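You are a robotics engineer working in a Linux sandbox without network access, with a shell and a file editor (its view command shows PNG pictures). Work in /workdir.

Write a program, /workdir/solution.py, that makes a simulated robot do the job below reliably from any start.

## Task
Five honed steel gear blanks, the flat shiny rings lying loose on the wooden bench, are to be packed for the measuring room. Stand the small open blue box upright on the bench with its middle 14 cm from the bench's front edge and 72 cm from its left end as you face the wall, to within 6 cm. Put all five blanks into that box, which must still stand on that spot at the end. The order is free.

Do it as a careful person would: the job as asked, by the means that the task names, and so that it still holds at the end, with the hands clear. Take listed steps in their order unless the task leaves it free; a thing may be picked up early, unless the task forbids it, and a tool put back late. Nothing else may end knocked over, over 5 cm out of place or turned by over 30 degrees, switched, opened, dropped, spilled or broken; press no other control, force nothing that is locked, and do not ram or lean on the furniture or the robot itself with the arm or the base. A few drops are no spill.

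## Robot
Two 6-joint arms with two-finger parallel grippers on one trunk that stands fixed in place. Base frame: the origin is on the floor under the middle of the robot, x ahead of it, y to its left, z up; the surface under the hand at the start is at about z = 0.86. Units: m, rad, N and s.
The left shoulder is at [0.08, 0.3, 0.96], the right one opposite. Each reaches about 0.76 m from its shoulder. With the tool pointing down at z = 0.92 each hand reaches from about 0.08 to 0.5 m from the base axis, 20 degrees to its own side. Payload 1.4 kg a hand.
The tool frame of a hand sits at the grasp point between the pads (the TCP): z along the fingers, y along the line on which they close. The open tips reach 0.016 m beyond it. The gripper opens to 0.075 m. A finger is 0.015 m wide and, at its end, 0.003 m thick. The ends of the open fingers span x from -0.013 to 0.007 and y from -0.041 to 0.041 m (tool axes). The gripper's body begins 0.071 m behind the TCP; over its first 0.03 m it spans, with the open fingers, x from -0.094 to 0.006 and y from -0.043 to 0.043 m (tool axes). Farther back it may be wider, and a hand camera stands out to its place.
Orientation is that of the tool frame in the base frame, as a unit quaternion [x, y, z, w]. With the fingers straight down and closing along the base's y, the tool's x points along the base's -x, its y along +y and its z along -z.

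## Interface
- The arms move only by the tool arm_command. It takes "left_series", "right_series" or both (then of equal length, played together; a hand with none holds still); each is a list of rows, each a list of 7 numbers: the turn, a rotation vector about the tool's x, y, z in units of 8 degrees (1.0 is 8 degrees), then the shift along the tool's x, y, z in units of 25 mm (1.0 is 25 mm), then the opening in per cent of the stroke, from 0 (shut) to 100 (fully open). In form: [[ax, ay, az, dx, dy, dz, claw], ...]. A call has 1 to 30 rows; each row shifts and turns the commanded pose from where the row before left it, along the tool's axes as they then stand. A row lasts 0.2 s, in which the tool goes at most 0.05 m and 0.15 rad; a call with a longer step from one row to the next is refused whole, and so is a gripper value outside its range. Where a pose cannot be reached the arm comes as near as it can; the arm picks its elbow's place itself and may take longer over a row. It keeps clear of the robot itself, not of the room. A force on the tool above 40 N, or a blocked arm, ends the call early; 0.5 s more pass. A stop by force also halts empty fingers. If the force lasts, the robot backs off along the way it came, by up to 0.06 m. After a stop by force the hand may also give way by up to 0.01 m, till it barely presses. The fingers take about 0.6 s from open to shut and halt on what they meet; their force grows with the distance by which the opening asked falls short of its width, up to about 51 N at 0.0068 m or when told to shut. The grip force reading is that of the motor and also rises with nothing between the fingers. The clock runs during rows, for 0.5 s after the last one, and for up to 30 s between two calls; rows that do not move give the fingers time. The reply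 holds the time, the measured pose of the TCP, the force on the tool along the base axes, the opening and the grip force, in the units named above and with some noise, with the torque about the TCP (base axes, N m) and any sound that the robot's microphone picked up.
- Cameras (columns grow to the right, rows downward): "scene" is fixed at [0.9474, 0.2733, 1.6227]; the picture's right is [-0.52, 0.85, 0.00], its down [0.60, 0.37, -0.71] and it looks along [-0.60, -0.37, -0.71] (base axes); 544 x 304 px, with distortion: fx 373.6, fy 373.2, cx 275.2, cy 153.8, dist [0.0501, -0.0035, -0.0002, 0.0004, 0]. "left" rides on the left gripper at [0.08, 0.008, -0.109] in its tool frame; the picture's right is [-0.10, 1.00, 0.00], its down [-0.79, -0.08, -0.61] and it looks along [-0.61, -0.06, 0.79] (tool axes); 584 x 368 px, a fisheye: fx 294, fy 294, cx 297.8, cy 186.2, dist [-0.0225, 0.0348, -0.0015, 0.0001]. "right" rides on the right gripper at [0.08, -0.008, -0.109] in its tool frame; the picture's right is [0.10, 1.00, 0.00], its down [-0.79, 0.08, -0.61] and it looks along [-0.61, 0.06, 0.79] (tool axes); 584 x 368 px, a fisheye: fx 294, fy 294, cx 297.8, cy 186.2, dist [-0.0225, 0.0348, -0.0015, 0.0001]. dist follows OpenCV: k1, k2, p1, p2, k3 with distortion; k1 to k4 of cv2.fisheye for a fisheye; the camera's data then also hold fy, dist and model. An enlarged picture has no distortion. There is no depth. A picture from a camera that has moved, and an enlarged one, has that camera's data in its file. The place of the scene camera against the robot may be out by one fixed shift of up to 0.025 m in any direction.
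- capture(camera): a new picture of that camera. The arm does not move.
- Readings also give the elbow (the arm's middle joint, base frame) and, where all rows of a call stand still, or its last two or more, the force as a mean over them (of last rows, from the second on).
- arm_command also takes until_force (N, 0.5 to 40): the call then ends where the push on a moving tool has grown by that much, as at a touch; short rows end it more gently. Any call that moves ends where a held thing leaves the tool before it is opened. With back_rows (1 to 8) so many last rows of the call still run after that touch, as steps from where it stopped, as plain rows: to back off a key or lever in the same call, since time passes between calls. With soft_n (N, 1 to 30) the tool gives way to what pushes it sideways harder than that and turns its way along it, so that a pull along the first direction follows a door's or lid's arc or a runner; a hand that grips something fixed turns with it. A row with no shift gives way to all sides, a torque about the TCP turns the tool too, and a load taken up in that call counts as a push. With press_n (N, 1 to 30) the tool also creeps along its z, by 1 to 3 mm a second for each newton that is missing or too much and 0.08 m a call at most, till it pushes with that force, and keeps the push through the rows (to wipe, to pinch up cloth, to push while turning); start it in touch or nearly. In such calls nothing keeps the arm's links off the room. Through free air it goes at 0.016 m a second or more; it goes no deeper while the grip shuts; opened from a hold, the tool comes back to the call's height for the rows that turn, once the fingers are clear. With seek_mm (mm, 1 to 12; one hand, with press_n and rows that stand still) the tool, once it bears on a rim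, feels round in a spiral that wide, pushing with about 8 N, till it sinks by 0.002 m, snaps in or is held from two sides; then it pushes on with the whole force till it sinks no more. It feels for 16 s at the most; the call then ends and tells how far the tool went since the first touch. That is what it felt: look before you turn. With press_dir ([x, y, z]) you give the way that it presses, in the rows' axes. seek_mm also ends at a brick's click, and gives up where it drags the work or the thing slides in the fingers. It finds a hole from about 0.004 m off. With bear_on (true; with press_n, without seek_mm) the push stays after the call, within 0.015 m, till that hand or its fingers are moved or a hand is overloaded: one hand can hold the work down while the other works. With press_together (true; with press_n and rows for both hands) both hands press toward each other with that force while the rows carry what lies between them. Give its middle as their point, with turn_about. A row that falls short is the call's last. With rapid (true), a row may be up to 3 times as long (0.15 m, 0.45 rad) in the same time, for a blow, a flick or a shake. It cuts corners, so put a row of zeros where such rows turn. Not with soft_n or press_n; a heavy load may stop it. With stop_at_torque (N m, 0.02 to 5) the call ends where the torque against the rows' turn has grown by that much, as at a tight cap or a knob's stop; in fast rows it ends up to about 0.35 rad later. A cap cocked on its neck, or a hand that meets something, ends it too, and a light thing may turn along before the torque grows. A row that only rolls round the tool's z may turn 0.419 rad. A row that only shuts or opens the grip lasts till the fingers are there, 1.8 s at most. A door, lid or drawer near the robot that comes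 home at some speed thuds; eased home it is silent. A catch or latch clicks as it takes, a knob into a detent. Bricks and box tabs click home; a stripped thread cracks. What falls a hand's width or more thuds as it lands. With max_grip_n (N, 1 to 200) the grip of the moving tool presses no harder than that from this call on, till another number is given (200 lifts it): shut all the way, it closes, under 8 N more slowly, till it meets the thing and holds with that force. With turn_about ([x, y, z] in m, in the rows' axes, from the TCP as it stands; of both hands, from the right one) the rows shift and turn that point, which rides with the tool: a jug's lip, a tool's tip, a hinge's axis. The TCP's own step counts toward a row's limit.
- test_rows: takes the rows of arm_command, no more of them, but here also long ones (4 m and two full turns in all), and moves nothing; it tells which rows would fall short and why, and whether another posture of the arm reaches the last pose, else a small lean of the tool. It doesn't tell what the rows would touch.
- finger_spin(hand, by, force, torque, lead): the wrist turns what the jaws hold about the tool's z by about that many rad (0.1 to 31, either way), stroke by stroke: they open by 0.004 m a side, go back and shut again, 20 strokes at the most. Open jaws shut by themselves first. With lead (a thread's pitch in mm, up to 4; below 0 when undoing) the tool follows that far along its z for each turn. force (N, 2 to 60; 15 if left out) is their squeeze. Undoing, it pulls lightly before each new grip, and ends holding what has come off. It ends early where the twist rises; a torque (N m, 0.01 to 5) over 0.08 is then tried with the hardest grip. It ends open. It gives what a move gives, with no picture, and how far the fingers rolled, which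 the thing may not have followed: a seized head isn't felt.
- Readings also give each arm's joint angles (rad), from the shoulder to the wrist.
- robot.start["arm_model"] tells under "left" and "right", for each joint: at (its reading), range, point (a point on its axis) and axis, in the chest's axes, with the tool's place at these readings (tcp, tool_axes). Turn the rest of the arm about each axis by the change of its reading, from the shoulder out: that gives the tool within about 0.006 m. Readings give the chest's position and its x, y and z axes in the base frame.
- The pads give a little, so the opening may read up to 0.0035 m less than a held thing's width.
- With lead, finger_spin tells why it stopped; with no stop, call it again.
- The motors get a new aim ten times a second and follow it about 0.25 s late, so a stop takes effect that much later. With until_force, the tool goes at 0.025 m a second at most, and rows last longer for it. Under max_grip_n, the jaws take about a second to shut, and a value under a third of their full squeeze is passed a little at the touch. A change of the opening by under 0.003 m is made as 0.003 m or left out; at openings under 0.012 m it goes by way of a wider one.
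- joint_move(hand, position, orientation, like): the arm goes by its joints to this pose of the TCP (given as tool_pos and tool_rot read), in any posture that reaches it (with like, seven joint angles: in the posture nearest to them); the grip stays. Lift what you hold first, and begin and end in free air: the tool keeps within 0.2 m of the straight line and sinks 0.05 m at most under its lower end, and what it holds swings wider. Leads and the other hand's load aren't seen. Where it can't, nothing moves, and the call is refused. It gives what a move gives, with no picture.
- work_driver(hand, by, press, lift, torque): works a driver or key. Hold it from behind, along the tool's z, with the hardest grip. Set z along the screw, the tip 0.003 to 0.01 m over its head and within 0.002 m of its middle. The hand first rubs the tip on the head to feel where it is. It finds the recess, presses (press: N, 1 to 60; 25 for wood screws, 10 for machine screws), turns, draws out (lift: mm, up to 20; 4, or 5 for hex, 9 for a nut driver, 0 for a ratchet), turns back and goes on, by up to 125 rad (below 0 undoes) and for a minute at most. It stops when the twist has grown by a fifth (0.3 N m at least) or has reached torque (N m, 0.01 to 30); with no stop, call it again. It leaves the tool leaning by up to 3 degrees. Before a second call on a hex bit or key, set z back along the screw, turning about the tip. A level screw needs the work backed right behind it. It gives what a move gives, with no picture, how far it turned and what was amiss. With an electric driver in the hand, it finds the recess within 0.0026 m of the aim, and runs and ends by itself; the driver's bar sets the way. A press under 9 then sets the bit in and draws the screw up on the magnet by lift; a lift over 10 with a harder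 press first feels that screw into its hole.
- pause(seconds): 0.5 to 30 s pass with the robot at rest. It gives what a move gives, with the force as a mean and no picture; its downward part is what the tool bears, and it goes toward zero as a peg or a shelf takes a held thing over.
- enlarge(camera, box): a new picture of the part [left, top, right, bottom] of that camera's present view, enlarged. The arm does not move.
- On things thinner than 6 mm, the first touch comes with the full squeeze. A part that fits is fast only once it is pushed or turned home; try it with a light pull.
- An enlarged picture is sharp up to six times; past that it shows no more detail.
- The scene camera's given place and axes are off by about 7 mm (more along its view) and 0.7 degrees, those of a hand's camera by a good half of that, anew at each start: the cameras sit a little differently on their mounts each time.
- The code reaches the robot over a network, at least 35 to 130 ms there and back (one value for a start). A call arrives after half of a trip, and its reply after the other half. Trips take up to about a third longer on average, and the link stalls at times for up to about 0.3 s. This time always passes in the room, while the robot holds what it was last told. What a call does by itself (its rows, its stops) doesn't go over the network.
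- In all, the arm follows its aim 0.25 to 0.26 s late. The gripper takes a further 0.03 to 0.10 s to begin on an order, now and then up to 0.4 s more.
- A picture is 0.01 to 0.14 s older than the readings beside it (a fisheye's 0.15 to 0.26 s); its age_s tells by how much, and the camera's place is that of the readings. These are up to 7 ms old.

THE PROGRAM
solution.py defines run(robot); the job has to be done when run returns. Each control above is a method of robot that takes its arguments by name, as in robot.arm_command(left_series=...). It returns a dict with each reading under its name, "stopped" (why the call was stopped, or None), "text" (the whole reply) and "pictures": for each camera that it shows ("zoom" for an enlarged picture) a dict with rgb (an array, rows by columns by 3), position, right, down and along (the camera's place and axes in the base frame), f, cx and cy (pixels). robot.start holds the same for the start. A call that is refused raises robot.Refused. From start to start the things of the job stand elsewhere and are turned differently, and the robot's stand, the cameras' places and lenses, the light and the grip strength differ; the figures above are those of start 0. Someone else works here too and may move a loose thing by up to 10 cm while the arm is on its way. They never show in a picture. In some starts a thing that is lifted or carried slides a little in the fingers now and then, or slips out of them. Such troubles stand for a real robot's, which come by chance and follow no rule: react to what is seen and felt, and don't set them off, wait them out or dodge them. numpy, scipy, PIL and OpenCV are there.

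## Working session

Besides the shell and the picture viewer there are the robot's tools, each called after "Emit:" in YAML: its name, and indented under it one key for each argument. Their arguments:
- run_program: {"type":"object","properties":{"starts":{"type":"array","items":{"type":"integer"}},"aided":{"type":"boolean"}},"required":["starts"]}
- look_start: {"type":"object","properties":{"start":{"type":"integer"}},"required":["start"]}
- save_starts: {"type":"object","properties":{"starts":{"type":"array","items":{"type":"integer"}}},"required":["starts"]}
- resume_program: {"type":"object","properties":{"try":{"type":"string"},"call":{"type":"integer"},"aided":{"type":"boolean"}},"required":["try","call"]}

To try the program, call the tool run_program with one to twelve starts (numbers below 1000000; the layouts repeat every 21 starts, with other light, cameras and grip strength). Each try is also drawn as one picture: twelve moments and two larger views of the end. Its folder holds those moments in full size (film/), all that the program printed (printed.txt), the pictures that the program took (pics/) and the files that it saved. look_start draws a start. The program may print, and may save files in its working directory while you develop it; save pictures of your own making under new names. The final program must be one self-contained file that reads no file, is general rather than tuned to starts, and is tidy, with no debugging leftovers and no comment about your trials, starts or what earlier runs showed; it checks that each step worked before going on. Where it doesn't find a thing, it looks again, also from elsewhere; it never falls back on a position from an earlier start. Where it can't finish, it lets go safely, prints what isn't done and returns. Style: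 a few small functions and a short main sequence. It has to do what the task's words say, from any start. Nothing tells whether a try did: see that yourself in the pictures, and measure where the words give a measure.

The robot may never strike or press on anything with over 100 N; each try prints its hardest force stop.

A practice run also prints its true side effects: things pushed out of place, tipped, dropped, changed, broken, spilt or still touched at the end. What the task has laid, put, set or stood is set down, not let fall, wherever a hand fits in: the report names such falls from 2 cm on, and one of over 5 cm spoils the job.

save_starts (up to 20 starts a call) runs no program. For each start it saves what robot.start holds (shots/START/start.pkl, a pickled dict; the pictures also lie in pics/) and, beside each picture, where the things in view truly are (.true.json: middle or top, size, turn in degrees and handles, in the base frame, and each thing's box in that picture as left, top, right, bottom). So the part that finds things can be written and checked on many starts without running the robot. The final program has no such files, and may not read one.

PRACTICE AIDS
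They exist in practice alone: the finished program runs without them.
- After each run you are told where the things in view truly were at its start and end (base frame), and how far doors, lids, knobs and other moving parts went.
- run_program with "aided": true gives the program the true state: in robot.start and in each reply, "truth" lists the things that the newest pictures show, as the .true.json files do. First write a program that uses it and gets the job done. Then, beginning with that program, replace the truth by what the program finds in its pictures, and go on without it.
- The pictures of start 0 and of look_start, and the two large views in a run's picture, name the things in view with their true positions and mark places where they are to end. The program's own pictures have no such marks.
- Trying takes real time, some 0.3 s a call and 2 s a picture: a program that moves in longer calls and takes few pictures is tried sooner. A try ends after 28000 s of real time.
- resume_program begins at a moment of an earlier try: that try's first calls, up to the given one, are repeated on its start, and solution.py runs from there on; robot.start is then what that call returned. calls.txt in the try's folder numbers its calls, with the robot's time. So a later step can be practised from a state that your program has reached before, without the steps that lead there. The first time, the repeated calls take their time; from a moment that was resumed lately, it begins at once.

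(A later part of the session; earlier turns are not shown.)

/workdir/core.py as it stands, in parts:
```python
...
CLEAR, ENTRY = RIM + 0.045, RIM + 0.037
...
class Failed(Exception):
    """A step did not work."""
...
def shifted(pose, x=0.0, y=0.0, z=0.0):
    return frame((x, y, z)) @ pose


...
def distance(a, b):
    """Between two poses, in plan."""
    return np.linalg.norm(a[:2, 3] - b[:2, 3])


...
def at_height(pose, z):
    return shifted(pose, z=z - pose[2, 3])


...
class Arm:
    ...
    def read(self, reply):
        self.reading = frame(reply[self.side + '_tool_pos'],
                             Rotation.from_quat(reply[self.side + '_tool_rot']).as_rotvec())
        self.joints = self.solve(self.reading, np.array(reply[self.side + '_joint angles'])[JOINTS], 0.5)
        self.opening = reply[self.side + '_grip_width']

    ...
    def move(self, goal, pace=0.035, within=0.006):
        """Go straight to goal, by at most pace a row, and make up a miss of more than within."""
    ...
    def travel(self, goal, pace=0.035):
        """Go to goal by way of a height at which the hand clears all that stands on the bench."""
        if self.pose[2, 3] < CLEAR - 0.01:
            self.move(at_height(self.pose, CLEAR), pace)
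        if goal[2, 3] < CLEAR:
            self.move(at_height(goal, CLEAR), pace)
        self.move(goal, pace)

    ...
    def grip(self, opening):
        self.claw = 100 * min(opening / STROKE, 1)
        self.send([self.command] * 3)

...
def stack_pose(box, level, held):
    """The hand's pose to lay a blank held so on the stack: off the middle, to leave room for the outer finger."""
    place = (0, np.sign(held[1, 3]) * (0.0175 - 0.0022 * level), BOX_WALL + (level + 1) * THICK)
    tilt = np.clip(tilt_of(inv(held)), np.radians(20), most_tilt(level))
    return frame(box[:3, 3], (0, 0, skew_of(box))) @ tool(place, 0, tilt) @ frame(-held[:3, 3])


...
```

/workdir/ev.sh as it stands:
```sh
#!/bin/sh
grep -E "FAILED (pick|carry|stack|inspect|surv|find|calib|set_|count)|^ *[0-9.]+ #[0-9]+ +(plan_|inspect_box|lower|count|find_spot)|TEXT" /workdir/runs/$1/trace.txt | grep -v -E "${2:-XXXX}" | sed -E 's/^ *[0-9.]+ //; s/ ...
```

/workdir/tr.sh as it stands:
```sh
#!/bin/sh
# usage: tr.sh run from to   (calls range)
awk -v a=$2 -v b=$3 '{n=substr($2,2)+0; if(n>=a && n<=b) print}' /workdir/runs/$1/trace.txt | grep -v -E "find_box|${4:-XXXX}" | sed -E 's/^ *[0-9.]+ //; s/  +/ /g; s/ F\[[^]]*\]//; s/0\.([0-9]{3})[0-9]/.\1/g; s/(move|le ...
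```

View /workdir/runs/017_start28/film.png

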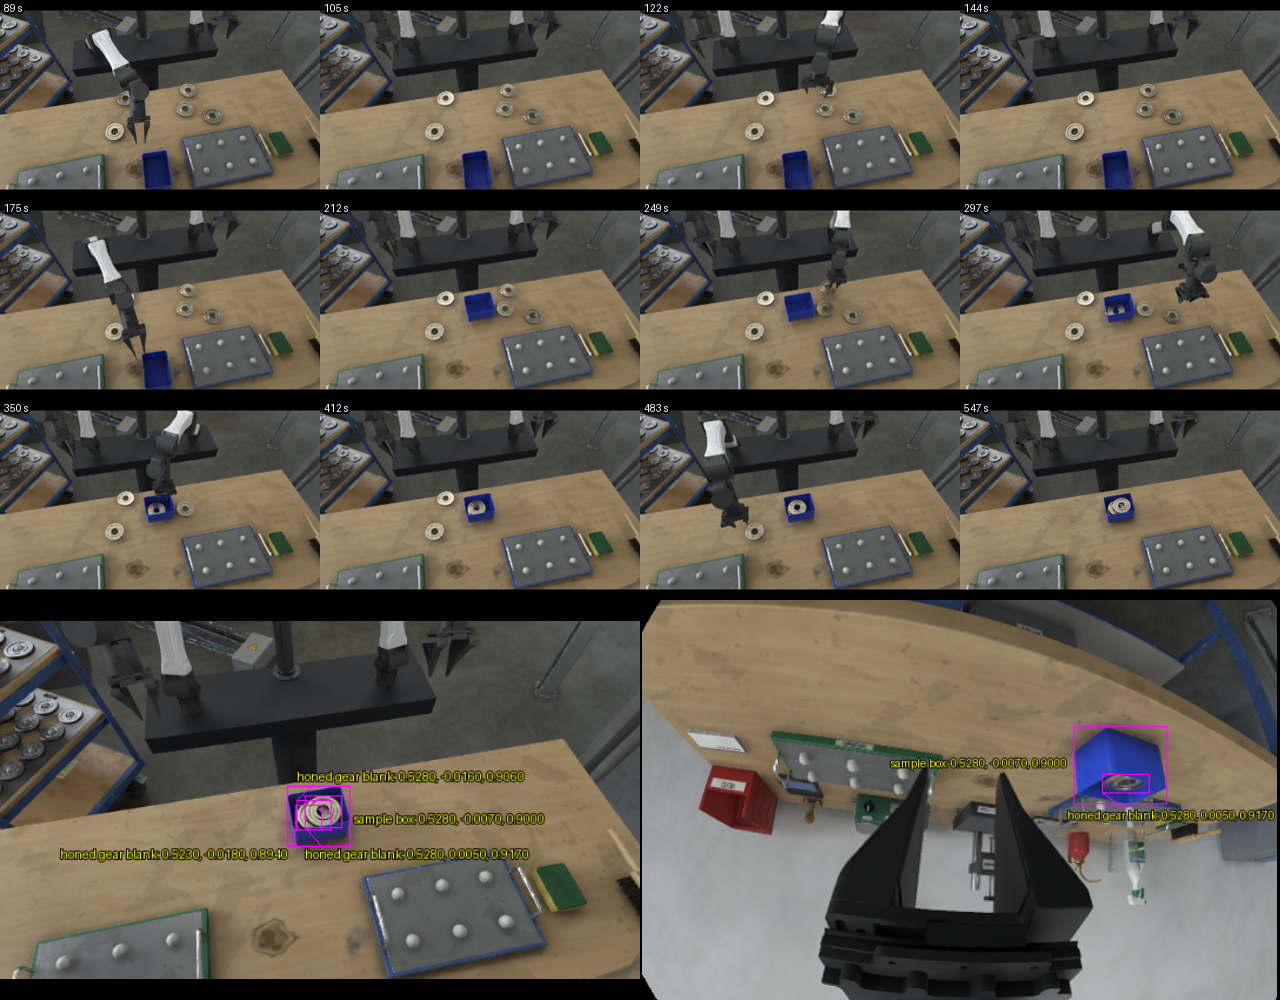

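Emit:
run_program:
  starts: [30,31,32,34,36,37,38,39,40,41,42,43]
  aided: false

```text
start 30: the program ran to its end; ended at 427 s after 288 calls; force stops 0; side effects: none; picture: runs/018_start30/film.png
truly, at the start (base frame, m): sample box middle [0.693, -0.046, 0.9], turned -29.0 degrees; checking bench top top [0.74, -0.08, 0.86], turned 90.0 degrees; honed gear blank middle [0.374, 0.24, 0.866], turned 90.0 degrees; honed gear blank middle [0.503, 0.278, 0.866], turned -47.0 degrees; honed gear blank middle [0.396, -0.285, 0.866], turned -157.0 degrees; honed gear blank middle [0.543, -0.176, 0.866], turned 136.0 degrees; honed gear blank middle [0.437, 0.141, 0.866], turned 179.0 degrees; blue peg tray middle [0.684, 0.255, 0.893], turned -90.0 degrees; green peg tray middle [0.684, -0.415, 0.893], turned -90.0 degrees; top bench drawer middle [0.546, -0.57, 0.71], slid to 0.0 (shut 0.0, open 0.42); sponge middle [0.684, 0.5, 0.876]
truly, at the end (base frame, m): sample box middle [0.489, -0.006, 0.9], turned 1.0 degrees; checking bench top top [0.74, -0.08, 0.86], turned 90.0 degrees; honed gear blank middle [0.488, -0.014, 0.917], turned 96.0 degrees; honed gear blank middle [0.488, -0.017, 0.905], turned -45.0 degrees; honed gear blank middle [0.49, 0.009, 0.881], turned 122.0 degrees; honed gear blank middle [0.49, -0.016, 0.893], turned -171.0 degrees; blue peg tray middle [0.684, 0.255, 0.893], turned -90.0 degrees; green peg tray middle [0.684, -0.415, 0.893], turned -90.0 degrees
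truly, parts that move: top bench drawer slides from 0 (shut) to 420 (open) mm: 0 at the start, 0 to 0 on the way, 0 at the end; gauge plunger slides from 0 (shut) to 28 (open) mm: -0 at the start, -0 to -0 on the way, -0 at the end; parts scale tare button slides from 0 (shut) to 2 (open) mm: -0 at the start, -0 to -0 on the way, -0 at the end; demagnetiser switch turns from 0 (shut) to 90 (open) degrees: 0 at the start, 0 to 0 on the way, 0 at the end
Done: the box stands on its spot with all five blanks in it.
time 426.7 calls 288 pictures 64

start 31: the program ran to its end; ended at 443 s after 296 calls; force stops 0; side effects: none; picture: runs/018_start31/film.png
truly, at the start (base frame, m): sample box middle [0.627, -0.032, 0.9], turned 104.0 degrees; checking bench top top [0.74, -0.13, 0.86], turned 90.0 degrees; honed gear blank middle [0.424, 0.306, 0.866], turned 73.0 degrees; honed gear blank middle [0.545, 0.231, 0.866], turned -171.0 degrees; honed gear blank middle [0.449, -0.232, 0.866], turned 130.0 degrees; honed gear blank middle [0.596, -0.2, 0.866], turned -171.0 degrees; honed gear blank middle [0.476, 0.086, 0.866], turned -91.0 degrees; green peg tray middle [0.74, -0.445, 0.893], turned -90.0 degrees; top bench drawer middle [0.546, -0.62, 0.71], slid to 0.0 (shut 0.0, open 0.42); blue peg tray middle [0.74, 0.225, 0.893], turned -90.0 degrees
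truly, at the end (base frame, m): sample box middle [0.481, -0.051, 0.9], turned -174.0 degrees; checking bench top top [0.74, -0.13, 0.86], turned 90.0 degrees; honed gear blank middle [0.482, -0.058, 0.917], turned 78.0 degrees; honed gear blank middle [0.481, -0.061, 0.905], turned -161.0 degrees; honed gear blank middle [0.482, -0.035, 0.87], turned 126.0 degrees; honed gear blank middle [0.485, -0.068, 0.881], turned -173.0 degrees; honed gear blank middle [0.487, -0.064, 0.893], turned -108.0 degrees
truly, parts that move: top bench drawer slides from 0 (shut) to 420 (open) mm: 0 at the start, 0 to 0 on the way, 0 at the end; gauge plunger slides from 0 (shut) to 28 (open) mm: -0 at the start, -0 to -0 on the way, -0 at the end; parts scale tare button slides from 0 (shut) to 2 (open) mm: -0 at the start, -0 to -0 on the way, -0 at the end; demagnetiser switch turns from 0 (shut) to 90 (open) degrees: 0 at the start, 0 to 0 on the way, 0 at the end
Done: the box stands on its spot with all five blanks in it.
time 443.2 calls 296 pictures 65

start 32: the program ran to its end; ended at 441 s after 303 calls; force stops 0; side effects: none; picture: runs/018_start32/film.png
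truly, at the start (base frame, m): sample box middle [0.678, 0.069, 0.9], turned -89.0 degrees; checking bench top top [0.74, 0.02, 0.86], turned 90.0 degrees; honed gear blank middle [0.421, 0.345, 0.866], turned 174.0 degrees; honed gear blank middle [0.535, 0.327, 0.866], turned 172.0 degrees; honed gear blank middle [0.381, -0.196, 0.866], turned 120.0 degrees; honed gear blank middle [0.551, -0.223, 0.866], turned -174.0 degrees; honed gear blank middle [0.49, 0.222, 0.866], turned 90.0 degrees; top bench drawer middle [0.546, -0.47, 0.71], slid to 0.0 (shut 0.0, open 0.42); green peg tray middle [0.74, -0.343, 0.893], turned -90.0 degrees; middle bench drawer middle [0.539, -0.47, 0.512], slid to 0.0 (shut 0.0, open 0.42); blue peg tray middle [0.74, 0.327, 0.893], turned -90.0 degrees
truly, at the end (base frame, m): sample box middle [0.489, 0.085, 0.9], turned -180.0 degrees; checking bench top top [0.74, 0.02, 0.86], turned 90.0 degrees; honed gear blank middle [0.49, 0.1, 0.894], turned 168.0 degrees; honed gear blank middle [0.494, 0.075, 0.906], turned 151.0 degrees; honed gear blank middle [0.492, 0.094, 0.917], turned 175.0 degrees
truly, parts that move: top bench drawer slides from 0 (shut) to 420 (open) mm: 0 at the start, 0 to 0 on the way, 0 at the end; middle bench drawer slides from 0 (shut) to 420 (open) mm: 0 at the start, 0 to 0 on the way, 0 at the end; gauge plunger slides from 0 (shut) to 28 (open) mm: -0 at the start, -0 to -0 on the way, -0 at the end; parts scale tare button slides from 0 (shut) to 2 (open) mm: -0 at the start, -0 to -0 on the way, -0 at the end; demagnetiser switch turns from 0 (shut) to 90 (open) degrees: 0 at the start, 0 to 0 on the way, 0 at the end
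a blank is no longer where it was seen
Done: the box stands on its spot with all five blanks in it.
time 441.2 calls 303 pictures 72

start 34: the program ran to its end; ended at 511 s after 349 calls; force stops 0; side effects: none; picture: runs/018_start34/film.png
truly, at the start (base frame, m): sample box middle [0.631, -0.06, 0.9], turned -112.0 degrees; checking bench top top [0.79, -0.13, 0.86], turned 90.0 degrees; honed gear blank middle [0.439, 0.303, 0.866], turned 160.0 degrees; honed gear blank middle [0.59, 0.262, 0.866], turned -97.0 degrees; honed gear blank middle [0.444, -0.198, 0.866], turned -115.0 degrees; honed gear blank middle [0.595, -0.23, 0.866], turned -176.0 degrees; honed gear blank middle [0.55, 0.108, 0.866], turned 175.0 degrees; blue peg tray middle [0.79, 0.24, 0.893], turned -90.0 degrees; green peg tray middle [0.79, -0.43, 0.893], turned -90.0 degrees; top bench drawer middle [0.596, -0.62, 0.71], slid to 0.0 (shut 0.0, open 0.42); sponge middle [0.79, 0.485, 0.876]
truly, at the end (base frame, m): sample box middle [0.537, -0.056, 0.9], turned 179.0 degrees; checking bench top top [0.79, -0.13, 0.86], turned 90.0 degrees; honed gear blank middle [0.54, -0.071, 0.893], turned 177.0 degrees; honed gear blank middle [0.537, -0.068, 0.917], turned -95.0 degrees; honed gear blank middle [0.54, -0.041, 0.881], turned 179.0 degrees; honed gear blank middle [0.539, -0.071, 0.905], turned -173.0 degrees
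truly, parts that move: top bench drawer slides from 0 (shut) to 420 (open) mm: 0 at the start, 0 to 0 on the way, 0 at the end; gauge plunger slides from 0 (shut) to 28 (open) mm: -0 at the start, -0 to -0 on the way, -0 at the end; parts scale tare button slides from 0 (shut) to 2 (open) mm: -0 at the start, -0 to -0 on the way, -0 at the end; demagnetiser switch turns from 0 (shut) to 90 (open) degrees: 0 at the start, 0 to 0 on the way, 0 at the end
a blank is no longer where it was seen
stopped in row 8 (left hand): the held thing left the tool; the commanded pose is now the measured one
Done: the box stands on its spot with all five blanks in it.
time 511.1 calls 349 pictures 80

start 36: the program ran to its end; ended at 448 s after 298 calls; force stops 0; side effects: none; picture: runs/018_start36/film.png
truly, at the start (base frame, m): sample box middle [0.665, -0.015, 0.9], turned 173.0 degrees; checking bench top top [0.79, -0.03, 0.86], turned 90.0 degrees; honed gear blank middle [0.437, 0.29, 0.866], turned 90.0 degrees; honed gear blank middle [0.557, 0.319, 0.866], turned -102.0 degrees; honed gear blank middle [0.439, -0.265, 0.866], turned 85.0 degrees; honed gear blank middle [0.538, -0.136, 0.866], turned 177.0 degrees; honed gear blank middle [0.48, 0.189, 0.866], turned 1.0 degrees; top bench drawer middle [0.596, -0.52, 0.71], slid to 0.0 (shut 0.0, open 0.42); blue peg tray middle [0.747, 0.305, 0.893], turned -90.0 degrees; green peg tray middle [0.747, -0.365, 0.893], turned -90.0 degrees
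truly, at the end (base frame, m): sample box middle [0.54, 0.042, 0.9], turned -178.0 degrees; checking bench top top [0.79, -0.03, 0.86], turned 90.0 degrees; honed gear blank middle [0.542, 0.051, 0.918], turned 78.0 degrees; honed gear blank middle [0.544, 0.056, 0.906], turned 165.0 degrees; honed gear blank middle [0.541, 0.031, 0.894], turned 7.0 degrees
truly, parts that move: top bench drawer slides from 0 (shut) to 420 (open) mm: 0 at the start, 0 to 0 on the way, 0 at the end; parts scale tare button slides from 0 (shut) to 2 (open) mm: -0 at the start, -0 to -0 on the way, -0 at the end; gauge plunger slides from 0 (shut) to 28 (open) mm: -0 at the start, -0 to -0 on the way, -0 at the end
Done: the box stands on its spot with all five blanks in it.
time 448.0 calls 298 pictures 67

start 37: the program ran to its end; ended at 466 s after 321 calls; force stops 0; side effects: none; picture: runs/018_start37/film.png
truly, at the start (base frame, m): sample box middle [0.671, -0.071, 0.9], turned 26.0 degrees; checking bench top top [0.74, -0.18, 0.86], turned 90.0 degrees; honed gear blank middle [0.381, 0.208, 0.866], turned -5.0 degrees; honed gear blank middle [0.563, 0.217, 0.866], turned -60.0 degrees; honed gear blank middle [0.465, -0.282, 0.866], turned -151.0 degrees; honed gear blank middle [0.656, -0.245, 0.866], turned -21.0 degrees; honed gear blank middle [0.504, 0.075, 0.866], turned -86.0 degrees; blue peg tray middle [0.74, 0.193, 0.893], turned -90.0 degrees; sponge middle [0.74, 0.438, 0.876]; green peg tray middle [0.74, -0.477, 0.893], turned -90.0 degrees; top bench drawer middle [0.546, -0.67, 0.71], slid to 0.0 (shut 0.0, open 0.42)
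truly, at the end (base frame, m): sample box middle [0.485, -0.102, 0.9], turned 4.0 degrees; checking bench top top [0.74, -0.18, 0.86], turned 90.0 degrees; honed gear blank middle [0.488, -0.091, 0.905], turned -35.0 degrees; honed gear blank middle [0.49, -0.114, 0.917], turned -47.0 degrees; honed gear blank middle [0.489, -0.088, 0.893], turned -23.0 degrees
truly, parts that move: top bench drawer slides from 0 (shut) to 420 (open) mm: 0 at the start, 0 to 0 on the way, 0 at the end; gauge plunger slides from 0 (shut) to 28 (open) mm: -0 at the start, -0 to -0 on the way, -0 at the end; parts scale tare button slides from 0 (shut) to 2 (open) mm: -0 at the start, -0 to -0 on the way, -0 at the end; demagnetiser switch turns from 0 (shut) to 90 (open) degrees: 0 at the start, 0 to 0 on the way, 0 at the end
the box is no longer where it was seen
Done: the box stands on its spot with all five blanks in it.
time 466.2 calls 321 pictures 73

start 38: the program ran to its end; ended at 452 s after 307 calls; force stops 0; side effects: none; picture: runs/018_start38/film.png
truly, at the start (base frame, m): sample box middle [0.588, -0.051, 0.9], turned 18.0 degrees; checking bench top top [0.79, -0.03, 0.86], turned 90.0 degrees; honed gear blank middle [0.423, 0.315, 0.866], turned -6.0 degrees; honed gear blank middle [0.543, 0.328, 0.866], turned 173.0 degrees; honed gear blank middle [0.447, -0.116, 0.866], turned -157.0 degrees; honed gear blank middle [0.552, -0.264, 0.866], turned -85.0 degrees; honed gear blank middle [0.521, 0.188, 0.866], turned -175.0 degrees; top bench drawer middle [0.596, -0.52, 0.71], slid to 0.0 (shut 0.0, open 0.42); green peg tray middle [0.749, -0.365, 0.893], turned -90.0 degrees; blue peg tray middle [0.749, 0.305, 0.893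], turned -90.0 degrees
truly, at the end (base frame, m): sample box middle [0.533, 0.042, 0.9], turned 1.0 degrees; checking bench top top [0.79, -0.03, 0.86], turned 90.0 degrees; honed gear blank middle [0.533, 0.031, 0.894], turned -6.0 degrees; honed gear blank middle [0.533, 0.032, 0.906], turned -133.0 degrees; honed gear blank middle [0.535, 0.05, 0.917], turned -91.0 degrees; honed gear blank middle [0.532, 0.027, 0.87], turned -167.0 degrees
truly, parts that move: top bench drawer slides from 0 (shut) to 420 (open) mm: 0 at the start, 0 to 0 on the way, 0 at the end; gauge plunger slides from 0 (shut) to 28 (open) mm: -0 at the start, -0 to -0 on the way, -0 at the end; parts scale tare button slides from 0 (shut) to 2 (open) mm: -0 at the start, -0 to -0 on the way, -0 at the end; demagnetiser switch turns from 0 (shut) to 90 (open) degrees: 0 at the start, 0 to 0 on the way, 0 at the end; middle bench drawer slides from 0 (shut) to 420 (open) mm: 0 at the start, 0 to 0 on the way, 0 at the end
a blank is no longer where it was seen
Done: the box stands on its spot with all five blanks in it.
time 452.1 calls 307 pictures 72

start 39: the program ran to its end; ended at 441 s after 296 calls; force stops 0; side effects: none; picture: runs/018_start39/film.png
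truly, at the start (base frame, m): sample box middle [0.581, -0.057, 0.9], turned -118.0 degrees; checking bench top top [0.74, -0.08, 0.86], turned 90.0 degrees; honed gear blank middle [0.389, 0.282, 0.866], turned 176.0 degrees; honed gear blank middle [0.549, 0.291, 0.866], turned -168.0 degrees; honed gear blank middle [0.406, -0.294, 0.866], turned 110.0 degrees; honed gear blank middle [0.556, -0.302, 0.866], turned 61.0 degrees; honed gear blank middle [0.504, 0.171, 0.866], turned -171.0 degrees; top bench drawer middle [0.546, -0.57, 0.71], slid to 0.0 (shut 0.0, open 0.42); blue peg tray middle [0.74, 0.292, 0.893], turned -90.0 degrees; green peg tray middle [0.74, -0.378, 0.893], turned -90.0 degrees
truly, at the end (base frame, m): sample box middle [0.488, -0.016, 0.9], turned 180.0 degrees; checking bench top top [0.74, -0.08, 0.86], turned 90.0 degrees; honed gear blank middle [0.49, -0.027, 0.905], turned 178.0 degrees; honed gear blank middle [0.489, -0.024, 0.917], turned -169.0 degrees; honed gear blank middle [0.489, -0.001, 0.881], turned 58.0 degrees; honed gear blank middle [0.489, -0.028, 0.893], turned -162.0 degrees
truly, parts that move: top bench drawer slides from 0 (shut) to 420 (open) mm: 0 at the start, 0 to 0 on the way, 0 at the end; gauge plunger slides from 0 (shut) to 28 (open) mm: -0 at the start, -0 to -0 on the way, -0 at the end; demagnetiser switch turns from 0 (shut) to 90 (open) degrees: 0 at the start, 0 to 0 on the way, 0 at the end; middle bench drawer slides from 0 (shut) to 420 (open) mm: 0 at the start, 0 to 0 on the way, 0 at the end; parts scale tare button slides from 0 (shut) to 2 (open) mm: -0 at the start, -0 to -0 on the way, -0 at the end
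Done: the box stands on its spot with all five blanks in it.
time 441.2 calls 296 pictures 64

start 40: the program ran to its end; ended at 442 s after 313 calls; force stops 0; side effects: none; picture: runs/018_start40/film.png
truly, at the start (base frame, m): sample box middle [0.688, -0.047, 0.9], turned 95.0 degrees; checking bench top top [0.74, -0.08, 0.86], turned 90.0 degrees; honed gear blank middle [0.398, 0.283, 0.866], turned -77.0 degrees; honed gear blank middle [0.512, 0.271, 0.866], turned -76.0 degrees; honed gear blank middle [0.403, -0.153, 0.866], turned 175.0 degrees; honed gear blank middle [0.5, -0.309, 0.866], turned 143.0 degrees; honed gear blank middle [0.451, 0.139, 0.866], turned 130.0 degrees; green peg tray middle [0.698, -0.415, 0.893], turned -90.0 degrees; top bench drawer middle [0.546, -0.57, 0.71], slid to 0.0 (shut 0.0, open 0.42); blue peg tray middle [0.698, 0.255, 0.893], turned -90.0 degrees; sponge middle [0.698, 0.5, 0.876]
truly, at the end (base frame, m): sample box middle [0.477, -0.002, 0.9], turned 179.0 degrees; checking bench top top [0.74, -0.08, 0.86], turned 90.0 degrees; honed gear blank middle [0.477, -0.011, 0.917], turned -78.0 degrees; honed gear blank middle [0.479, 0.009, 0.894], turned 164.0 degrees; honed gear blank middle [0.478, 0.007, 0.905], turned 140.0 degrees; honed gear blank middle [0.478, -0.017, 0.882], turned 139.0 degrees
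truly, parts that move: top bench drawer slides from 0 (shut) to 420 (open) mm: 0 at the start, 0 to 0 on the way, 0 at the end; parts scale tare button slides from 0 (shut) to 2 (open) mm: -0 at the start, -0 to -0 on the way, -0 at the end; gauge plunger slides from 0 (shut) to 28 (open) mm: -0 at the start, -0 to -0 on the way, -0 at the end; demagnetiser switch turns from 0 (shut) to 90 (open) degrees: 0 at the start, 0 to 0 on the way, 0 at the end; middle bench drawer slides from 0 (shut) to 420 (open) mm: 0 at the start, 0 to 0 on the way, 0 at the end
a blank is no longer where it was seen
Done: the box stands on its spot with all five blanks in it.
time 442.4 calls 313 pictures 72

start 41: the program ran to its end; ended at 434 s after 290 calls; force stops 0; side effects: none; picture: runs/018_start41/film.png
truly, at the start (base frame, m): sample box middle [0.693, -0.063, 0.9], turned -90.0 degrees; honed gear blank middle [0.391, 0.267, 0.866], turned 78.0 degrees; honed gear blank middle [0.518, 0.282, 0.866], turned 113.0 degrees; honed gear blank middle [0.43, -0.313, 0.866], turned -12.0 degrees; honed gear blank middle [0.5, -0.164, 0.866], turned 174.0 degrees; honed gear blank middle [0.462, 0.124, 0.866], turned 84.0 degrees; blue peg tray middle [0.698, 0.255, 0.893], turned -90.0 degrees; top bench drawer middle [0.546, -0.57, 0.71], slid to 0.0 (shut 0.0, open 0.42); green peg tray middle [0.698, -0.415, 0.893], turned -90.0 degrees; sponge middle [0.698, 0.5, 0.876]
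truly, at the end (base frame, m): sample box middle [0.488, -0.015, 0.9], turned 0.0 degrees; checking bench top top [0.74, -0.08, 0.86], turned 90.0 degrees; honed gear blank middle [0.487, -0.027, 0.905], turned 82.0 degrees; honed gear blank middle [0.486, -0.024, 0.917], turned 118.0 degrees; honed gear blank middle [0.492, -0.001, 0.882], turned -15.0 degrees; honed gear blank middle [0.493, 0.001, 0.87], turned 163.0 degrees; honed gear blank middle [0.49, -0.029, 0.893], turned 94.0 degrees
truly, parts that move: top bench drawer slides from 0 (shut) to 420 (open) mm: 0 at the start, 0 to 0 on the way, 0 at the end; gauge plunger slides from 0 (shut) to 28 (open) mm: -0 at the start, -0 to -0 on the way, -0 at the end; parts scale tare button slides from 0 (shut) to 2 (open) mm: -0 at the start, -0 to -0 on the way, -0 at the end; demagnetiser switch turns from 0 (shut) to 90 (open) degrees: 0 at the start, 0 to 0 on the way, 0 at the end; middle bench drawer slides from 0 (shut) to 420 (open) mm: 0 at the start, 0 to 0 on the way, 0 at the end
Done: the box stands on its spot with all five blanks in it.
time 434.3 calls 290 pictures 64

start 42: the program ran to its end; ended at 416 s after 294 calls; force stops 0; side effects: none; picture: runs/018_start42/film.png
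truly, at the start (base frame, m): sample box middle [0.632, -0.114, 0.9], turned -173.0 degrees; checking bench top top [0.69, -0.23, 0.86], turned 90.0 degrees; honed gear blank middle [0.35, 0.202, 0.866], turned 81.0 degrees; honed gear blank middle [0.506, 0.235, 0.866], turned -17.0 degrees; honed gear blank middle [0.368, -0.284, 0.866], turned -74.0 degrees; honed gear blank middle [0.559, -0.277, 0.866], turned 178.0 degrees; honed gear blank middle [0.424, 0.021, 0.866], turned -64.0 degrees; sponge middle [0.69, 0.386, 0.876]; blue peg tray middle [0.69, 0.141, 0.893], turned -90.0 degrees; chip brush middle [0.701, 0.48, 0.89], turned -180.0 degrees; green peg tray middle [0.69, -0.529, 0.893], turned -90.0 degrees
truly, at the end (base frame, m): sample box middle [0.438, -0.153, 0.9], turned 179.0 degrees; checking bench top top [0.69, -0.23, 0.86], turned 90.0 degrees; honed gear blank middle [0.44, -0.143, 0.905], turned 49.0 degrees; honed gear blank middle [0.441, -0.166, 0.917], turned -4.0 degrees; honed gear blank middle [0.438, -0.169, 0.882], turned -85.0 degrees; sponge middle [0.69, 0.386, 0.876]
truly, parts that move: top bench drawer slides from 0 (shut) to 420 (open) mm: 0 at the start, 0 to 0 on the way, 0 at the end; parts scale tare button slides from 0 (shut) to 2 (open) mm: -0 at the start, -0 to -0 on the way, -0 at the end; gauge plunger slides from 0 (shut) to 28 (open) mm: -0 at the start, -0 to -0 on the way, -0 at the end; demagnetiser switch turns from 0 (shut) to 90 (open) degrees: 0 at the start, 0 to 0 on the way, 0 at the end
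Done: the box stands on its spot with all five blanks in it.
time 416.1 calls 294 pictures 65

start 43: the program ran to its end; ended at 458 s after 317 calls; force stops 0; side effects: none; picture: runs/018_start43/film.png
truly, at the start (base frame, m): sample box middle [0.674, -0.128, 0.9], turned 23.0 degrees; checking bench top top [0.79, -0.13, 0.86], turned 90.0 degrees; honed gear blank middle [0.438, 0.257, 0.866], turned -142.0 degrees; honed gear blank middle [0.569, 0.216, 0.866], turned -132.0 degrees; honed gear blank middle [0.469, -0.241, 0.866], turned 89.0 degrees; honed gear blank middle [0.571, -0.29, 0.866], turned 90.0 degrees; honed gear blank middle [0.501, 0.1, 0.866], turned 90.0 degrees; green peg tray middle [0.751, -0.465, 0.893], turned -90.0 degrees; top bench drawer middle [0.596, -0.62, 0.71], slid to 0.0 (shut 0.0, open 0.42)
truly, at the end (base frame, m): sample box middle [0.527, -0.046, 0.9], turned 0.0 degrees; checking bench top top [0.79, -0.13, 0.86], turned 90.0 degrees; honed gear blank middle [0.531, -0.057, 0.905], turned -137.0 degrees; honed gear blank middle [0.527, -0.052, 0.917], turned -122.0 degrees; honed gear blank middle [0.529, -0.03, 0.881], turned 87.0 degrees; honed gear blank middle [0.528, -0.057, 0.893], turned 73.0 degrees
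truly, parts that move: top bench drawer slides from 0 (shut) to 420 (open) mm: 0 at the start, 0 to 0 on the way, 0 at the end; gauge plunger slides from 0 (shut) to 28 (open) mm: -0 at the start, -0 to -0 on the way, -0 at the end; demagnetiser switch turns from 0 (shut) to 90 (open) degrees: 0 at the start, 0 to 0 on the way, 0 at the end; parts scale tare button slides from 0 (shut) to 2 (open) mm: -0 at the start, -0 to -0 on the way, -0 at the end
a blank is no longer where it was seen
Done: the box stands on its spot with all five blanks in it.
time 458.1 calls 317 pictures 72
```

```bash
cd /workdir; for d in runs/01[1-8]_*; do grep -n -E "left the tool|slipped" $d/trace.txt | grep -E "FAILED (pick_blank|stack_blank|carry_box|set_down)" | while IFS=: read n rest; do echo "$(basename $d) $(echo $rest | cut -c1-60) || $(head -n $n $d/trace.txt | grep -E ' move (left|right)' | tail -1 | sed -E 's/ +/ /g; s/ miss.*//')"; done; done
```

```text
011_start2 190.0 #124 FAILED pick_blank stopped in row 7 (right hand):  ||  186.9 #122 move right <0.3995 -0.2136 0.8780 y8.6 t27.0 r0.0>
011_start7 131.2 #82 FAILED pick_blank stopped in row 7 (left hand): th ||  127.6 #80 move left <0.4339 0.1862 0.8780 y-9.4 t27.0 r0.0>
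011_start7 238.5 #158 FAILED pick_blank stopped in row 6 (left hand): t ||  235.3 #156 move left <0.6002 0.2628 0.8780 y-3.0 t27.0 r0.0>
011_start7 280.5 #186 FAILED pick_blank stopped in row 6 (right hand):  ||  277.4 #184 move right <0.5927 -0.2572 0.8780 y3.7 t27.0 r0.0>
012_start10 251.0 #168 FAILED pick_blank stopped in row 2 (right hand):  ||  246.2 #165 move right <0.4590 0.1132 0.8780 y21.5 t27.0 r0.0>
013_start1 439.2 #312 FAILED stack_blank stopped in row 7 (right hand): ||  435.6 #309 move right <0.5708 -0.3157 0.9097 y0.5 t27.2 r-0.5>
014_start22 200.4 #139 FAILED pick_blank stopped in row 6 (right hand):  ||  196.9 #137 move right <0.5695 -0.3151 0.8780 y0.5 t27.0 r0.0>
014_start27 505.5 #342 FAILED pick_blank stopped in row 2 (left hand): t ||  500.3 #339 move left <0.3474 0.3013 0.8780 y-2.5 t27.0 r0.0>
014_start27 1130.7 #744 FAILED pick_blank stopped in row 4 (left hand):  || 1127.9 #742 move left <0.3354 0.2482 0.8780 y-2.8 t27.0 r0.0>
014_start29 150.3 #96 FAILED stack_blank stopped in row 7 (right hand):  ||  148.0 #95 move right <0.3820 -0.2754 0.9850 y4.7 t22.7 r-0.4>
014_start35 197.3 #132 FAILED pick_blank stopped in row 6 (left hand): t ||  193.8 #130 move left <0.5675 0.2358 0.8781 y-4.9 t22.0 r0.0>
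015_start8 197.7 #133 FAILED pick_blank stopped in row 2 (right hand):  ||  192.8 #130 move right <0.4959 -0.2973 0.8781 y-1.8 t22.0 r0.0>
015_start8 246.3 #166 FAILED stack_blank stopped in row 2 (right hand): ||  240.6 #162 move right <0.3874 0.0861 0.9103 y23.3 t22.2 r0.8>
018_start34 295.1 #197 FAILED stack_blank stopped in row 8 (left hand):  ||  291.0 #194 move left <0.4360 0.3281 0.9093 y0.1 t32.3 r0.2>
grep: runs/016_start28/trace.txt: No such file or directory
```

```bash
cd /workdir; python - <<'E'
import ast,re
s=open('core.py').read()
t=ast.parse(s)
names=[]
for n in ast.walk(t):
    if isinstance(n,(ast.FunctionDef,ast.ClassDef)): names.append(n.name)
for n in t.body:
    if isinstance(n,ast.Assign):
        for x in ast.walk(n.targets[0]):
            if isinstance(x,ast.Name): names.append(x.id)
for n in set(names):
    if len(re.findall(r'\b'+n+r'\b',s))<2: print('unused',n)
print(len(s.splitlines()))
E
python -m pyflakes core.py 2>&1 | head -3; cat picks.py | head -30; python picks.py 018 | tail -15
```

```text
unused run
965
python3.13: No module named pyflakes
import re,sys,glob
for d in sorted(glob.glob(f'/workdir/runs/{sys.argv[1]}*')):
    T=open(d+'/trace.txt').read().split('\n');cur=None
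    for i,l in enumerate(T):
        if 'BEGIN pick_blank' in l: cur=re.search(r'\((left|right).*\(([^)]*)\)',l).groups()
        if cur and ' grip w' in l:
            miss=re.search(r'miss (\[[^]]*\] \S+) F(\[[^]]*\])',T[i-1]).groups()
            nxt=next(x for x in T[i:] if 'sight_held' in x or 'FAILED' in x)
            out=re.search(r'in hand (\[[^]]*\]).* n(\S+)\]',nxt)
            print(d.split('_')[-1],l.split()[1],cur[0][0],cur[1][8:].replace(' ',''),re.sub(' +',' ',miss[0]),'Fz',miss[1].split(',')[-1][:-1],' '.join(l.split()[3:]),(re.sub(' +',' ',out.group(1)),out.group(2)) if out else nxt[nxt.find('FAILED'):][12:45]);cur=None
start41 #92 r 0.4712,-1 [-0. -0.7 1.6] 0.1 Fz  7.1 w0.0274 f51.8 ('[-0.0025 0.0281 0.0094]', '-0.5,-0.0')
start41 #133 r 0.4712,-1 [0.1 0.5 2. ] 0.3 Fz  9.8 w0.0274 f52.1 ('[-0.0023 0.0279 0.0104]', '-0.4,-0.2')
start41 #173 l 0.4712,1 [-1.1 -0.3 0.8] 0.5 Fz  5.5 w0.0281 f51.6 ('[-0.0015 -0.0277 0.009 ]', '-0.8,-0.5')
start41 #213 l 0.4712,1 [0.6 0.6 1.4] 0.3 Fz  4.3 w0.0281 f52.1 ('[-0.002 -0.0278 0.0091]', '-0.8,-0.1')
start41 #254 l 0.4712,1 [-0.1 1.2 1.5] 0.1 Fz  5.9 w0.0259 f51.8 ('[-0.0023 -0.0291 0.0097]', '-3.2,-0.4')
start42 #89 r 0.3840,-1 [-0.4 -0.5 1.3] 0.2 Fz  2.0 w0.0255 f50.8 ('[-0.0018 0.0288 0.0093]', '-0.0,-0.0')
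start42 #133 r 0.3840,1 [-0.8 -0.5 2. ] 0.1 Fz  6.8 w0.0279 f51.0 ('[-0.0023 -0.0279 0.0098]', '0.8,-0.5')
start42 #175 r 0.3840,-1 [-0.3 -0.2 2.2] 0.1 Fz  10.1 w0.0272 f50.8 ('[-0.0028 0.0283 0.0103]', '-0.9,-0.1')
start42 #214 r 0.4712,-1 [-0.1 0.1 1.4] 0.3 Fz  3.1 w0.0272 f50.9 ('[-0.0031 0.0288 0.0104]', '-1.1,-1.9')
start42 #255 l 0.7854,1 [ 0.2 -0.8 1.2] 0.2 Fz  0.9 w0.0275 f50.9 ('[-0.001 -0.0291 0.0099]', '-4.4,-0.8')
start43 #117 r 0.4712,-1 [ 1. -0.7 1.8] 0.3 Fz  2.1 w0.0276 f56.8 ('[-0.0008 0.0279 0.0094]', '-0.0,0.7')
start43 #159 r 0.4712,-1 [ 0.7 -0. 1.3] 0.2 Fz  4.5 w0.0283 f56.9 ('[-0.0022 0.0281 0.0094]', '-0.4,0.2')
start43 #203 r 0.6632,1 [0.6 0.9 0.6] 0.1 Fz  1.1 w0.0276 f56.7 ('[-0.0031 -0.0282 0.0104]', '-1.2,-1.1')
start43 #244 l 0.6632,1 [0.2 0.1 1.2] 0.4 Fz  4.4 w0.0278 f56.8 ('[-0.0009 -0.0281 0.0092]', '-0.5,-0.2')
start43 #281 l 0.6632,1 [-0.4 -0.5 1.2] 0.2 Fz  2.7 w0.0267 f56.8 ('[-0.0013 -0.0293 0.0093]', '-0.4,-0.7')
```

```bash
cd /workdir; cat > src/hook1.py <<'E'


# ---- staged mishaps
MODE = 'ring'
_stack, _plan, ST = stack_blank, plan_pick, {'n': 0}


def plan_pick(arms, wanted, box, blanks, *a):
    r = _plan(arms, wanted, box, blanks, *a)
    ST['others'] = [b for b in blanks if b is not r[1]]
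    return r


def stack_blank(arm, box, level):
    ST['n'] += 1
    rng = np.random.default_rng(int(abs(box[0, 3]) * 1e6))
    if MODE == 'ring' and ST['n'] == 1:
        now = arm.pose @ arm.held
        other = min(ST['others'], key=lambda b: distance(b, now))
        a = np.arctan2(*(now - other)[1::-1, 3]) + rng.uniform(-1, 1)
        d = rng.uniform(0.02, 0.065)
        arm.move(shifted(arm.pose, *(other - now)[:2, 3] + d * np.array([np.cos(a), np.sin(a)])), pace=0.02)
        print('staged on ring', other[:2, 3], d, a)
    elif MODE == 'rim' and ST['n'] == 1 + int(rng.integers(3)):
        goal = stack_pose(box, level, arm.held)
        d = rng.uniform(0.015, 0.05)
        arm.travel(at_height(shifted(goal, x=-d), CLEAR), pace=0.022)
        print('staged on rim', level, d)
        globals()['MODE'] = None
    else:
        return _stack(arm, box, level)
    arm.taken_at = arm.held = None
    arm.grip(0.05)
    raise Failed('staged slip')
E
cat core.py src/p9_dev.py src/hook1.py > solution.py
```

```text
(no output)
```

Emit:
run_program:
  starts: [0,1,2,3]
  aided: true

```text
start 0: the program ran to its end; ended at 462 s after 322 calls; force stops 0; side effects: none; picture: runs/019_start0/film.png
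truly, at the start (base frame, m): sample box middle [0.632, -0.114, 0.9], turned -173.0 degrees; checking bench top top [0.69, -0.23, 0.86], turned 90.0 degrees; honed gear blank middle [0.35, 0.202, 0.866], turned 81.0 degrees; honed gear blank middle [0.506, 0.235, 0.866], turned -17.0 degrees; honed gear blank middle [0.368, -0.284, 0.866], turned -74.0 degrees; honed gear blank middle [0.559, -0.277, 0.866], turned 178.0 degrees; honed gear blank middle [0.424, 0.021, 0.866], turned -64.0 degrees; sponge middle [0.69, 0.386, 0.876]; blue peg tray middle [0.69, 0.141, 0.893], turned -90.0 degrees; chip brush middle [0.701, 0.48, 0.89], turned -180.0 degrees; green peg tray middle [0.69, -0.529, 0.893], turned -90.0 degrees
truly, at the end (base frame, m): sample box middle [0.436, -0.151, 0.9], turned 179.0 degrees; checking bench top top [0.69, -0.23, 0.86], turned 90.0 degrees; honed gear blank middle [0.44, -0.138, 0.905], turned 64.0 degrees; honed gear blank middle [0.436, -0.159, 0.917], turned -12.0 degrees; honed gear blank middle [0.44, -0.137, 0.893], turned -91.0 degrees; sponge middle [0.69, 0.386, 0.876]
truly, parts that move: top bench drawer slides from 0 (shut) to 420 (open) mm: 0 at the start, 0 to 0 on the way, 0 at the end; gauge plunger slides from 0 (shut) to 28 (open) mm: -0 at the start, -0 to -0 on the way, -0 at the end; parts scale tare button slides from 0 (shut) to 2 (open) mm: -0 at the start, -0 to -0 on the way, -0 at the end; demagnetiser switch turns from 0 (shut) to 90 (open) degrees: 0 at the start, 0 to 0 on the way, 0 at the end
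staged on ring [0.3509 0.1989] 0.056041741139657444 -0.46098540775129226
staged slip
Done: the box stands on its spot with all five blanks in it.
time 462.2 calls 322 pictures 72

start 1: the program ran to its end; ended at 1759 s after 1219 calls; force stops 0; side effects: none; picture: runs/019_start1/film.png
truly, at the start (base frame, m): sample box middle [0.674, -0.128, 0.9], turned 23.0 degrees; honed gear blank middle [0.438, 0.257, 0.866], turned -142.0 degrees; honed gear blank middle [0.569, 0.216, 0.866], turned -132.0 degrees; honed gear blank middle [0.469, -0.241, 0.866], turned 89.0 degrees; honed gear blank middle [0.571, -0.29, 0.866], turned 90.0 degrees; honed gear blank middle [0.501, 0.1, 0.866], turned 90.0 degrees; green peg tray middle [0.751, -0.465, 0.893], turned -90.0 degrees; top bench drawer middle [0.596, -0.62, 0.71], slid to 0.0 (shut 0.0, open 0.42)
truly, at the end (base frame, m): sample box middle [0.524, -0.046, 0.9], turned 0.0 degrees; checking bench top top [0.79, -0.13, 0.86], turned 90.0 degrees; honed gear blank middle [0.524, -0.051, 0.894], turned -131.0 degrees; honed gear blank middle [0.524, -0.061, 0.882], turned -122.0 degrees; honed gear blank middle [0.564, -0.268, 0.878], turned 85.0 degrees; honed gear blank middle [0.571, -0.29, 0.866], turned 90.0 degrees; honed gear blank middle [0.53, -0.06, 0.87], turned 50.0 degrees
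truly, parts that move: top bench drawer slides from 0 (shut) to 420 (open) mm: 0 at the start, 0 to 0 on the way, 0 at the end; gauge plunger slides from 0 (shut) to 28 (open) mm: -0 at the start, -0 to -0 on the way, -0 at the end; demagnetiser switch turns from 0 (shut) to 90 (open) degrees: 0 at the start, 0 to 0 on the way, 0 at the end; parts scale tare button slides from 0 (shut) to 2 (open) mm: -0 at the start, -0 to -0 on the way, -0 at the end
staged on ring [ 0.5803 -0.2883] 0.025101036884121873 2.1942151545023334
staged slip
a blank is no longer where it was seen
a blank is no longer where it was seen
a blank is no longer where it was seen
a blank is no longer where it was seen
stopped in row 8 (left hand): the held thing left the tool; the commanded pose is now the measured one
a blank is missing
a blank is no longer where it was seen
a blank is no longer where it was seen
a blank is no longer where it was seen
a blank is missing
a blank is no longer where it was seen
a blank is missing
a blank is no longer where it was seen
a blank is no longer where it was seen
a blank is no longer where it was seen
a blank is no longer where it was seen
a blank is no longer where it was seen
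a blank is missing
a blank is no longer where it was seen
a blank is no longer where it was seen
Not done: 3 of 5 blanks are known to be in the box, which is on its spot.
time 1758.7 calls 1219 pictures 331

start 2: the program ran to its end; ended at 546 s after 385 calls; force stops 0; side effects: none; picture: runs/019_start2/film.png
truly, at the start (base frame, m): sample box middle [0.628, -0.05, 0.9], turned 90.0 degrees; checking bench top top [0.74, -0.08, 0.86], turned 90.0 degrees; honed gear blank middle [0.379, 0.269, 0.866], turned 90.0 degrees; honed gear blank middle [0.508, 0.28, 0.866], turned -160.0 degrees; honed gear blank middle [0.399, -0.191, 0.866], turned -22.0 degrees; honed gear blank middle [0.513, -0.18, 0.866], turned -86.0 degrees; honed gear blank middle [0.437, 0.129, 0.866], turned -160.0 degrees; green peg tray middle [0.688, -0.415, 0.893], turned -90.0 degrees; top bench drawer middle [0.546, -0.57, 0.71], slid to 0.0 (shut 0.0, open 0.42); blue peg tray middle [0.688, 0.255, 0.893], turned -90.0 degrees; sponge middle [0.688, 0.5, 0.876]
truly, at the end (base frame, m): sample box middle [0.482, -0.007, 0.9], turned 179.0 degrees; checking bench top top [0.74, -0.08, 0.86], turned 90.0 degrees; honed gear blank middle [0.484, -0.024, 0.87], turned 91.0 degrees; honed gear blank middle [0.481, -0.02, 0.882], turned -162.0 degrees; honed gear blank middle [0.481, -0.019, 0.906], turned -30.0 degrees; honed gear blank middle [0.482, -0.001, 0.917], turned -112.0 degrees; honed gear blank middle [0.481, -0.022, 0.894], turned 151.0 degrees; blue peg tray middle [0.688, 0.255, 0.893], turned -90.0 degrees
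truly, parts that move: top bench drawer slides from 0 (shut) to 420 (open) mm: 0 at the start, 0 to 0 on the way, 0 at the end; gauge plunger slides from 0 (shut) to 28 (open) mm: -0 at the start, -0 to -0 on the way, -0 at the end; parts scale tare button slides from 0 (shut) to 2 (open) mm: -0 at the start, -0 to -0 on the way, -0 at the end; demagnetiser switch turns from 0 (shut) to 90 (open) degrees: 0 at the start, 0 to 0 on the way, 0 at the end
a blank is no longer where it was seen
staged on ring [ 0.3986 -0.1942] 0.06389513095159503 -0.26200140648184483
staged slip
stopped in row 6 (left hand): the held thing left the tool; the commanded pose is now the measured one
Done: the box stands on its spot with all five blanks in it.
time 545.9 calls 385 pictures 89

start 3: the program ran to its end; ended at 602 s after 414 calls; force stops 0; side effects: none; picture: runs/019_start3/film.png
truly, at the start (base frame, m): sample box middle [0.681, -0.131, 0.9], turned 144.0 degrees; checking bench top top [0.74, -0.13, 0.86], turned 90.0 degrees; honed gear blank middle [0.373, 0.19, 0.866], turned 90.0 degrees; honed gear blank middle [0.497, 0.221, 0.866], turned -157.0 degrees; honed gear blank middle [0.383, -0.219, 0.866], turned -49.0 degrees; honed gear blank middle [0.499, -0.255, 0.866], turned 94.0 degrees; honed gear blank middle [0.433, 0.1, 0.866], turned 90.0 degrees; blue peg tray middle [0.683, 0.205, 0.893], turned -90.0 degrees; sponge middle [0.683, 0.45, 0.876]; green peg tray middle [0.683, -0.465, 0.893], turned -90.0 degrees; top bench drawer middle [0.546, -0.62, 0.71], slid to 0.0 (shut 0.0, open 0.42)
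truly, at the end (base frame, m): sample box middle [0.48, -0.035, 0.9], turned -178.0 degrees; checking bench top top [0.74, -0.13, 0.86], turned 90.0 degrees; honed gear blank middle [0.48, -0.047, 0.905], turned 102.0 degrees; honed gear blank middle [0.481, -0.047, 0.893], turned -149.0 degrees; honed gear blank middle [0.481, -0.021, 0.881], turned 63.0 degrees; honed gear blank middle [0.479, -0.042, 0.917], turned 109.0 degrees
truly, parts that move: top bench drawer slides from 0 (shut) to 420 (open) mm: 0 at the start, 0 to 0 on the way, 0 at the end; parts scale tare button slides from 0 (shut) to 2 (open) mm: -0 at the start, -0 to -0 on the way, -0 at the end; gauge plunger slides from 0 (shut) to 28 (open) mm: -0 at the start, -0 to -0 on the way, -0 at the end; demagnetiser switch turns from 0 (shut) to 90 (open) degrees: 0 at the start, 0 to 0 on the way, 0 at the end
a blank is no longer where it was seen
staged on ring [ 0.4261 -0.2019] 0.02870236353048644 -0.28210274368697896
staged slip
stopped in row 5 (right hand): the held thing left the tool; the commanded pose is now the measured one
Done: the box stands on its spot with all five blanks in it.
time 602.0 calls 414 pictures 96
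```

```bash
cd /workdir; ./ev.sh 019_start1 "lower|inspect" | sed -n '3,14p'; ./tr.sh 019_start1 95 135 "move|look" | head -24; python lg.py 019_start1 22-33 4 400
```

```text
#82 plan_pick (right, [.473 -.239 .872], (.073, .471, -1))
#139 plan_pick (right, [.567 -.269 .872], (.030, .471, -1))
#144 FAILED pick_blank a blank is no longer where it was seen
#181 plan_pick (right, [.569 -.268 .872], (.030, .471, 1))
#186 FAILED pick_blank a blank is no longer where it was seen
#223 plan_pick (right, [.570 -.268 .872], (.031, .471, -1))
#228 FAILED pick_blank a blank is no longer where it was seen
#265 plan_pick (right, [.567 -.269 .872], (.030, .471, 1))
#270 FAILED pick_blank a blank is no longer where it was seen
#307 plan_pick (right, [.505 .097 .872], (.764, .663, 1))
#378 plan_pick (left, [.573 .213 .872], (-.083, .471, 1))
#445 plan_pick (left, [.438 .259 .872], (-.052, .558, 1))
#97 sight_held in hand [-.000 .027 .009] world [.475 -.241 .905 y0.3 n-0.5,0.3]
#97 pick_blank None
#100 grip w.050 f0.1
#103 BEGIN inspect_box (., (left, right), [.528 -.051 .860 y-0.5 n0.0,0.0])
#110 level_by [.526 -.052 .859 y-0.4 n0.8,0.5] lean [-1.6 -3. ] rise .007
#110 inspect_box (right, [.528 -.051 .860 y-0.4 n0.0,0.0])
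```

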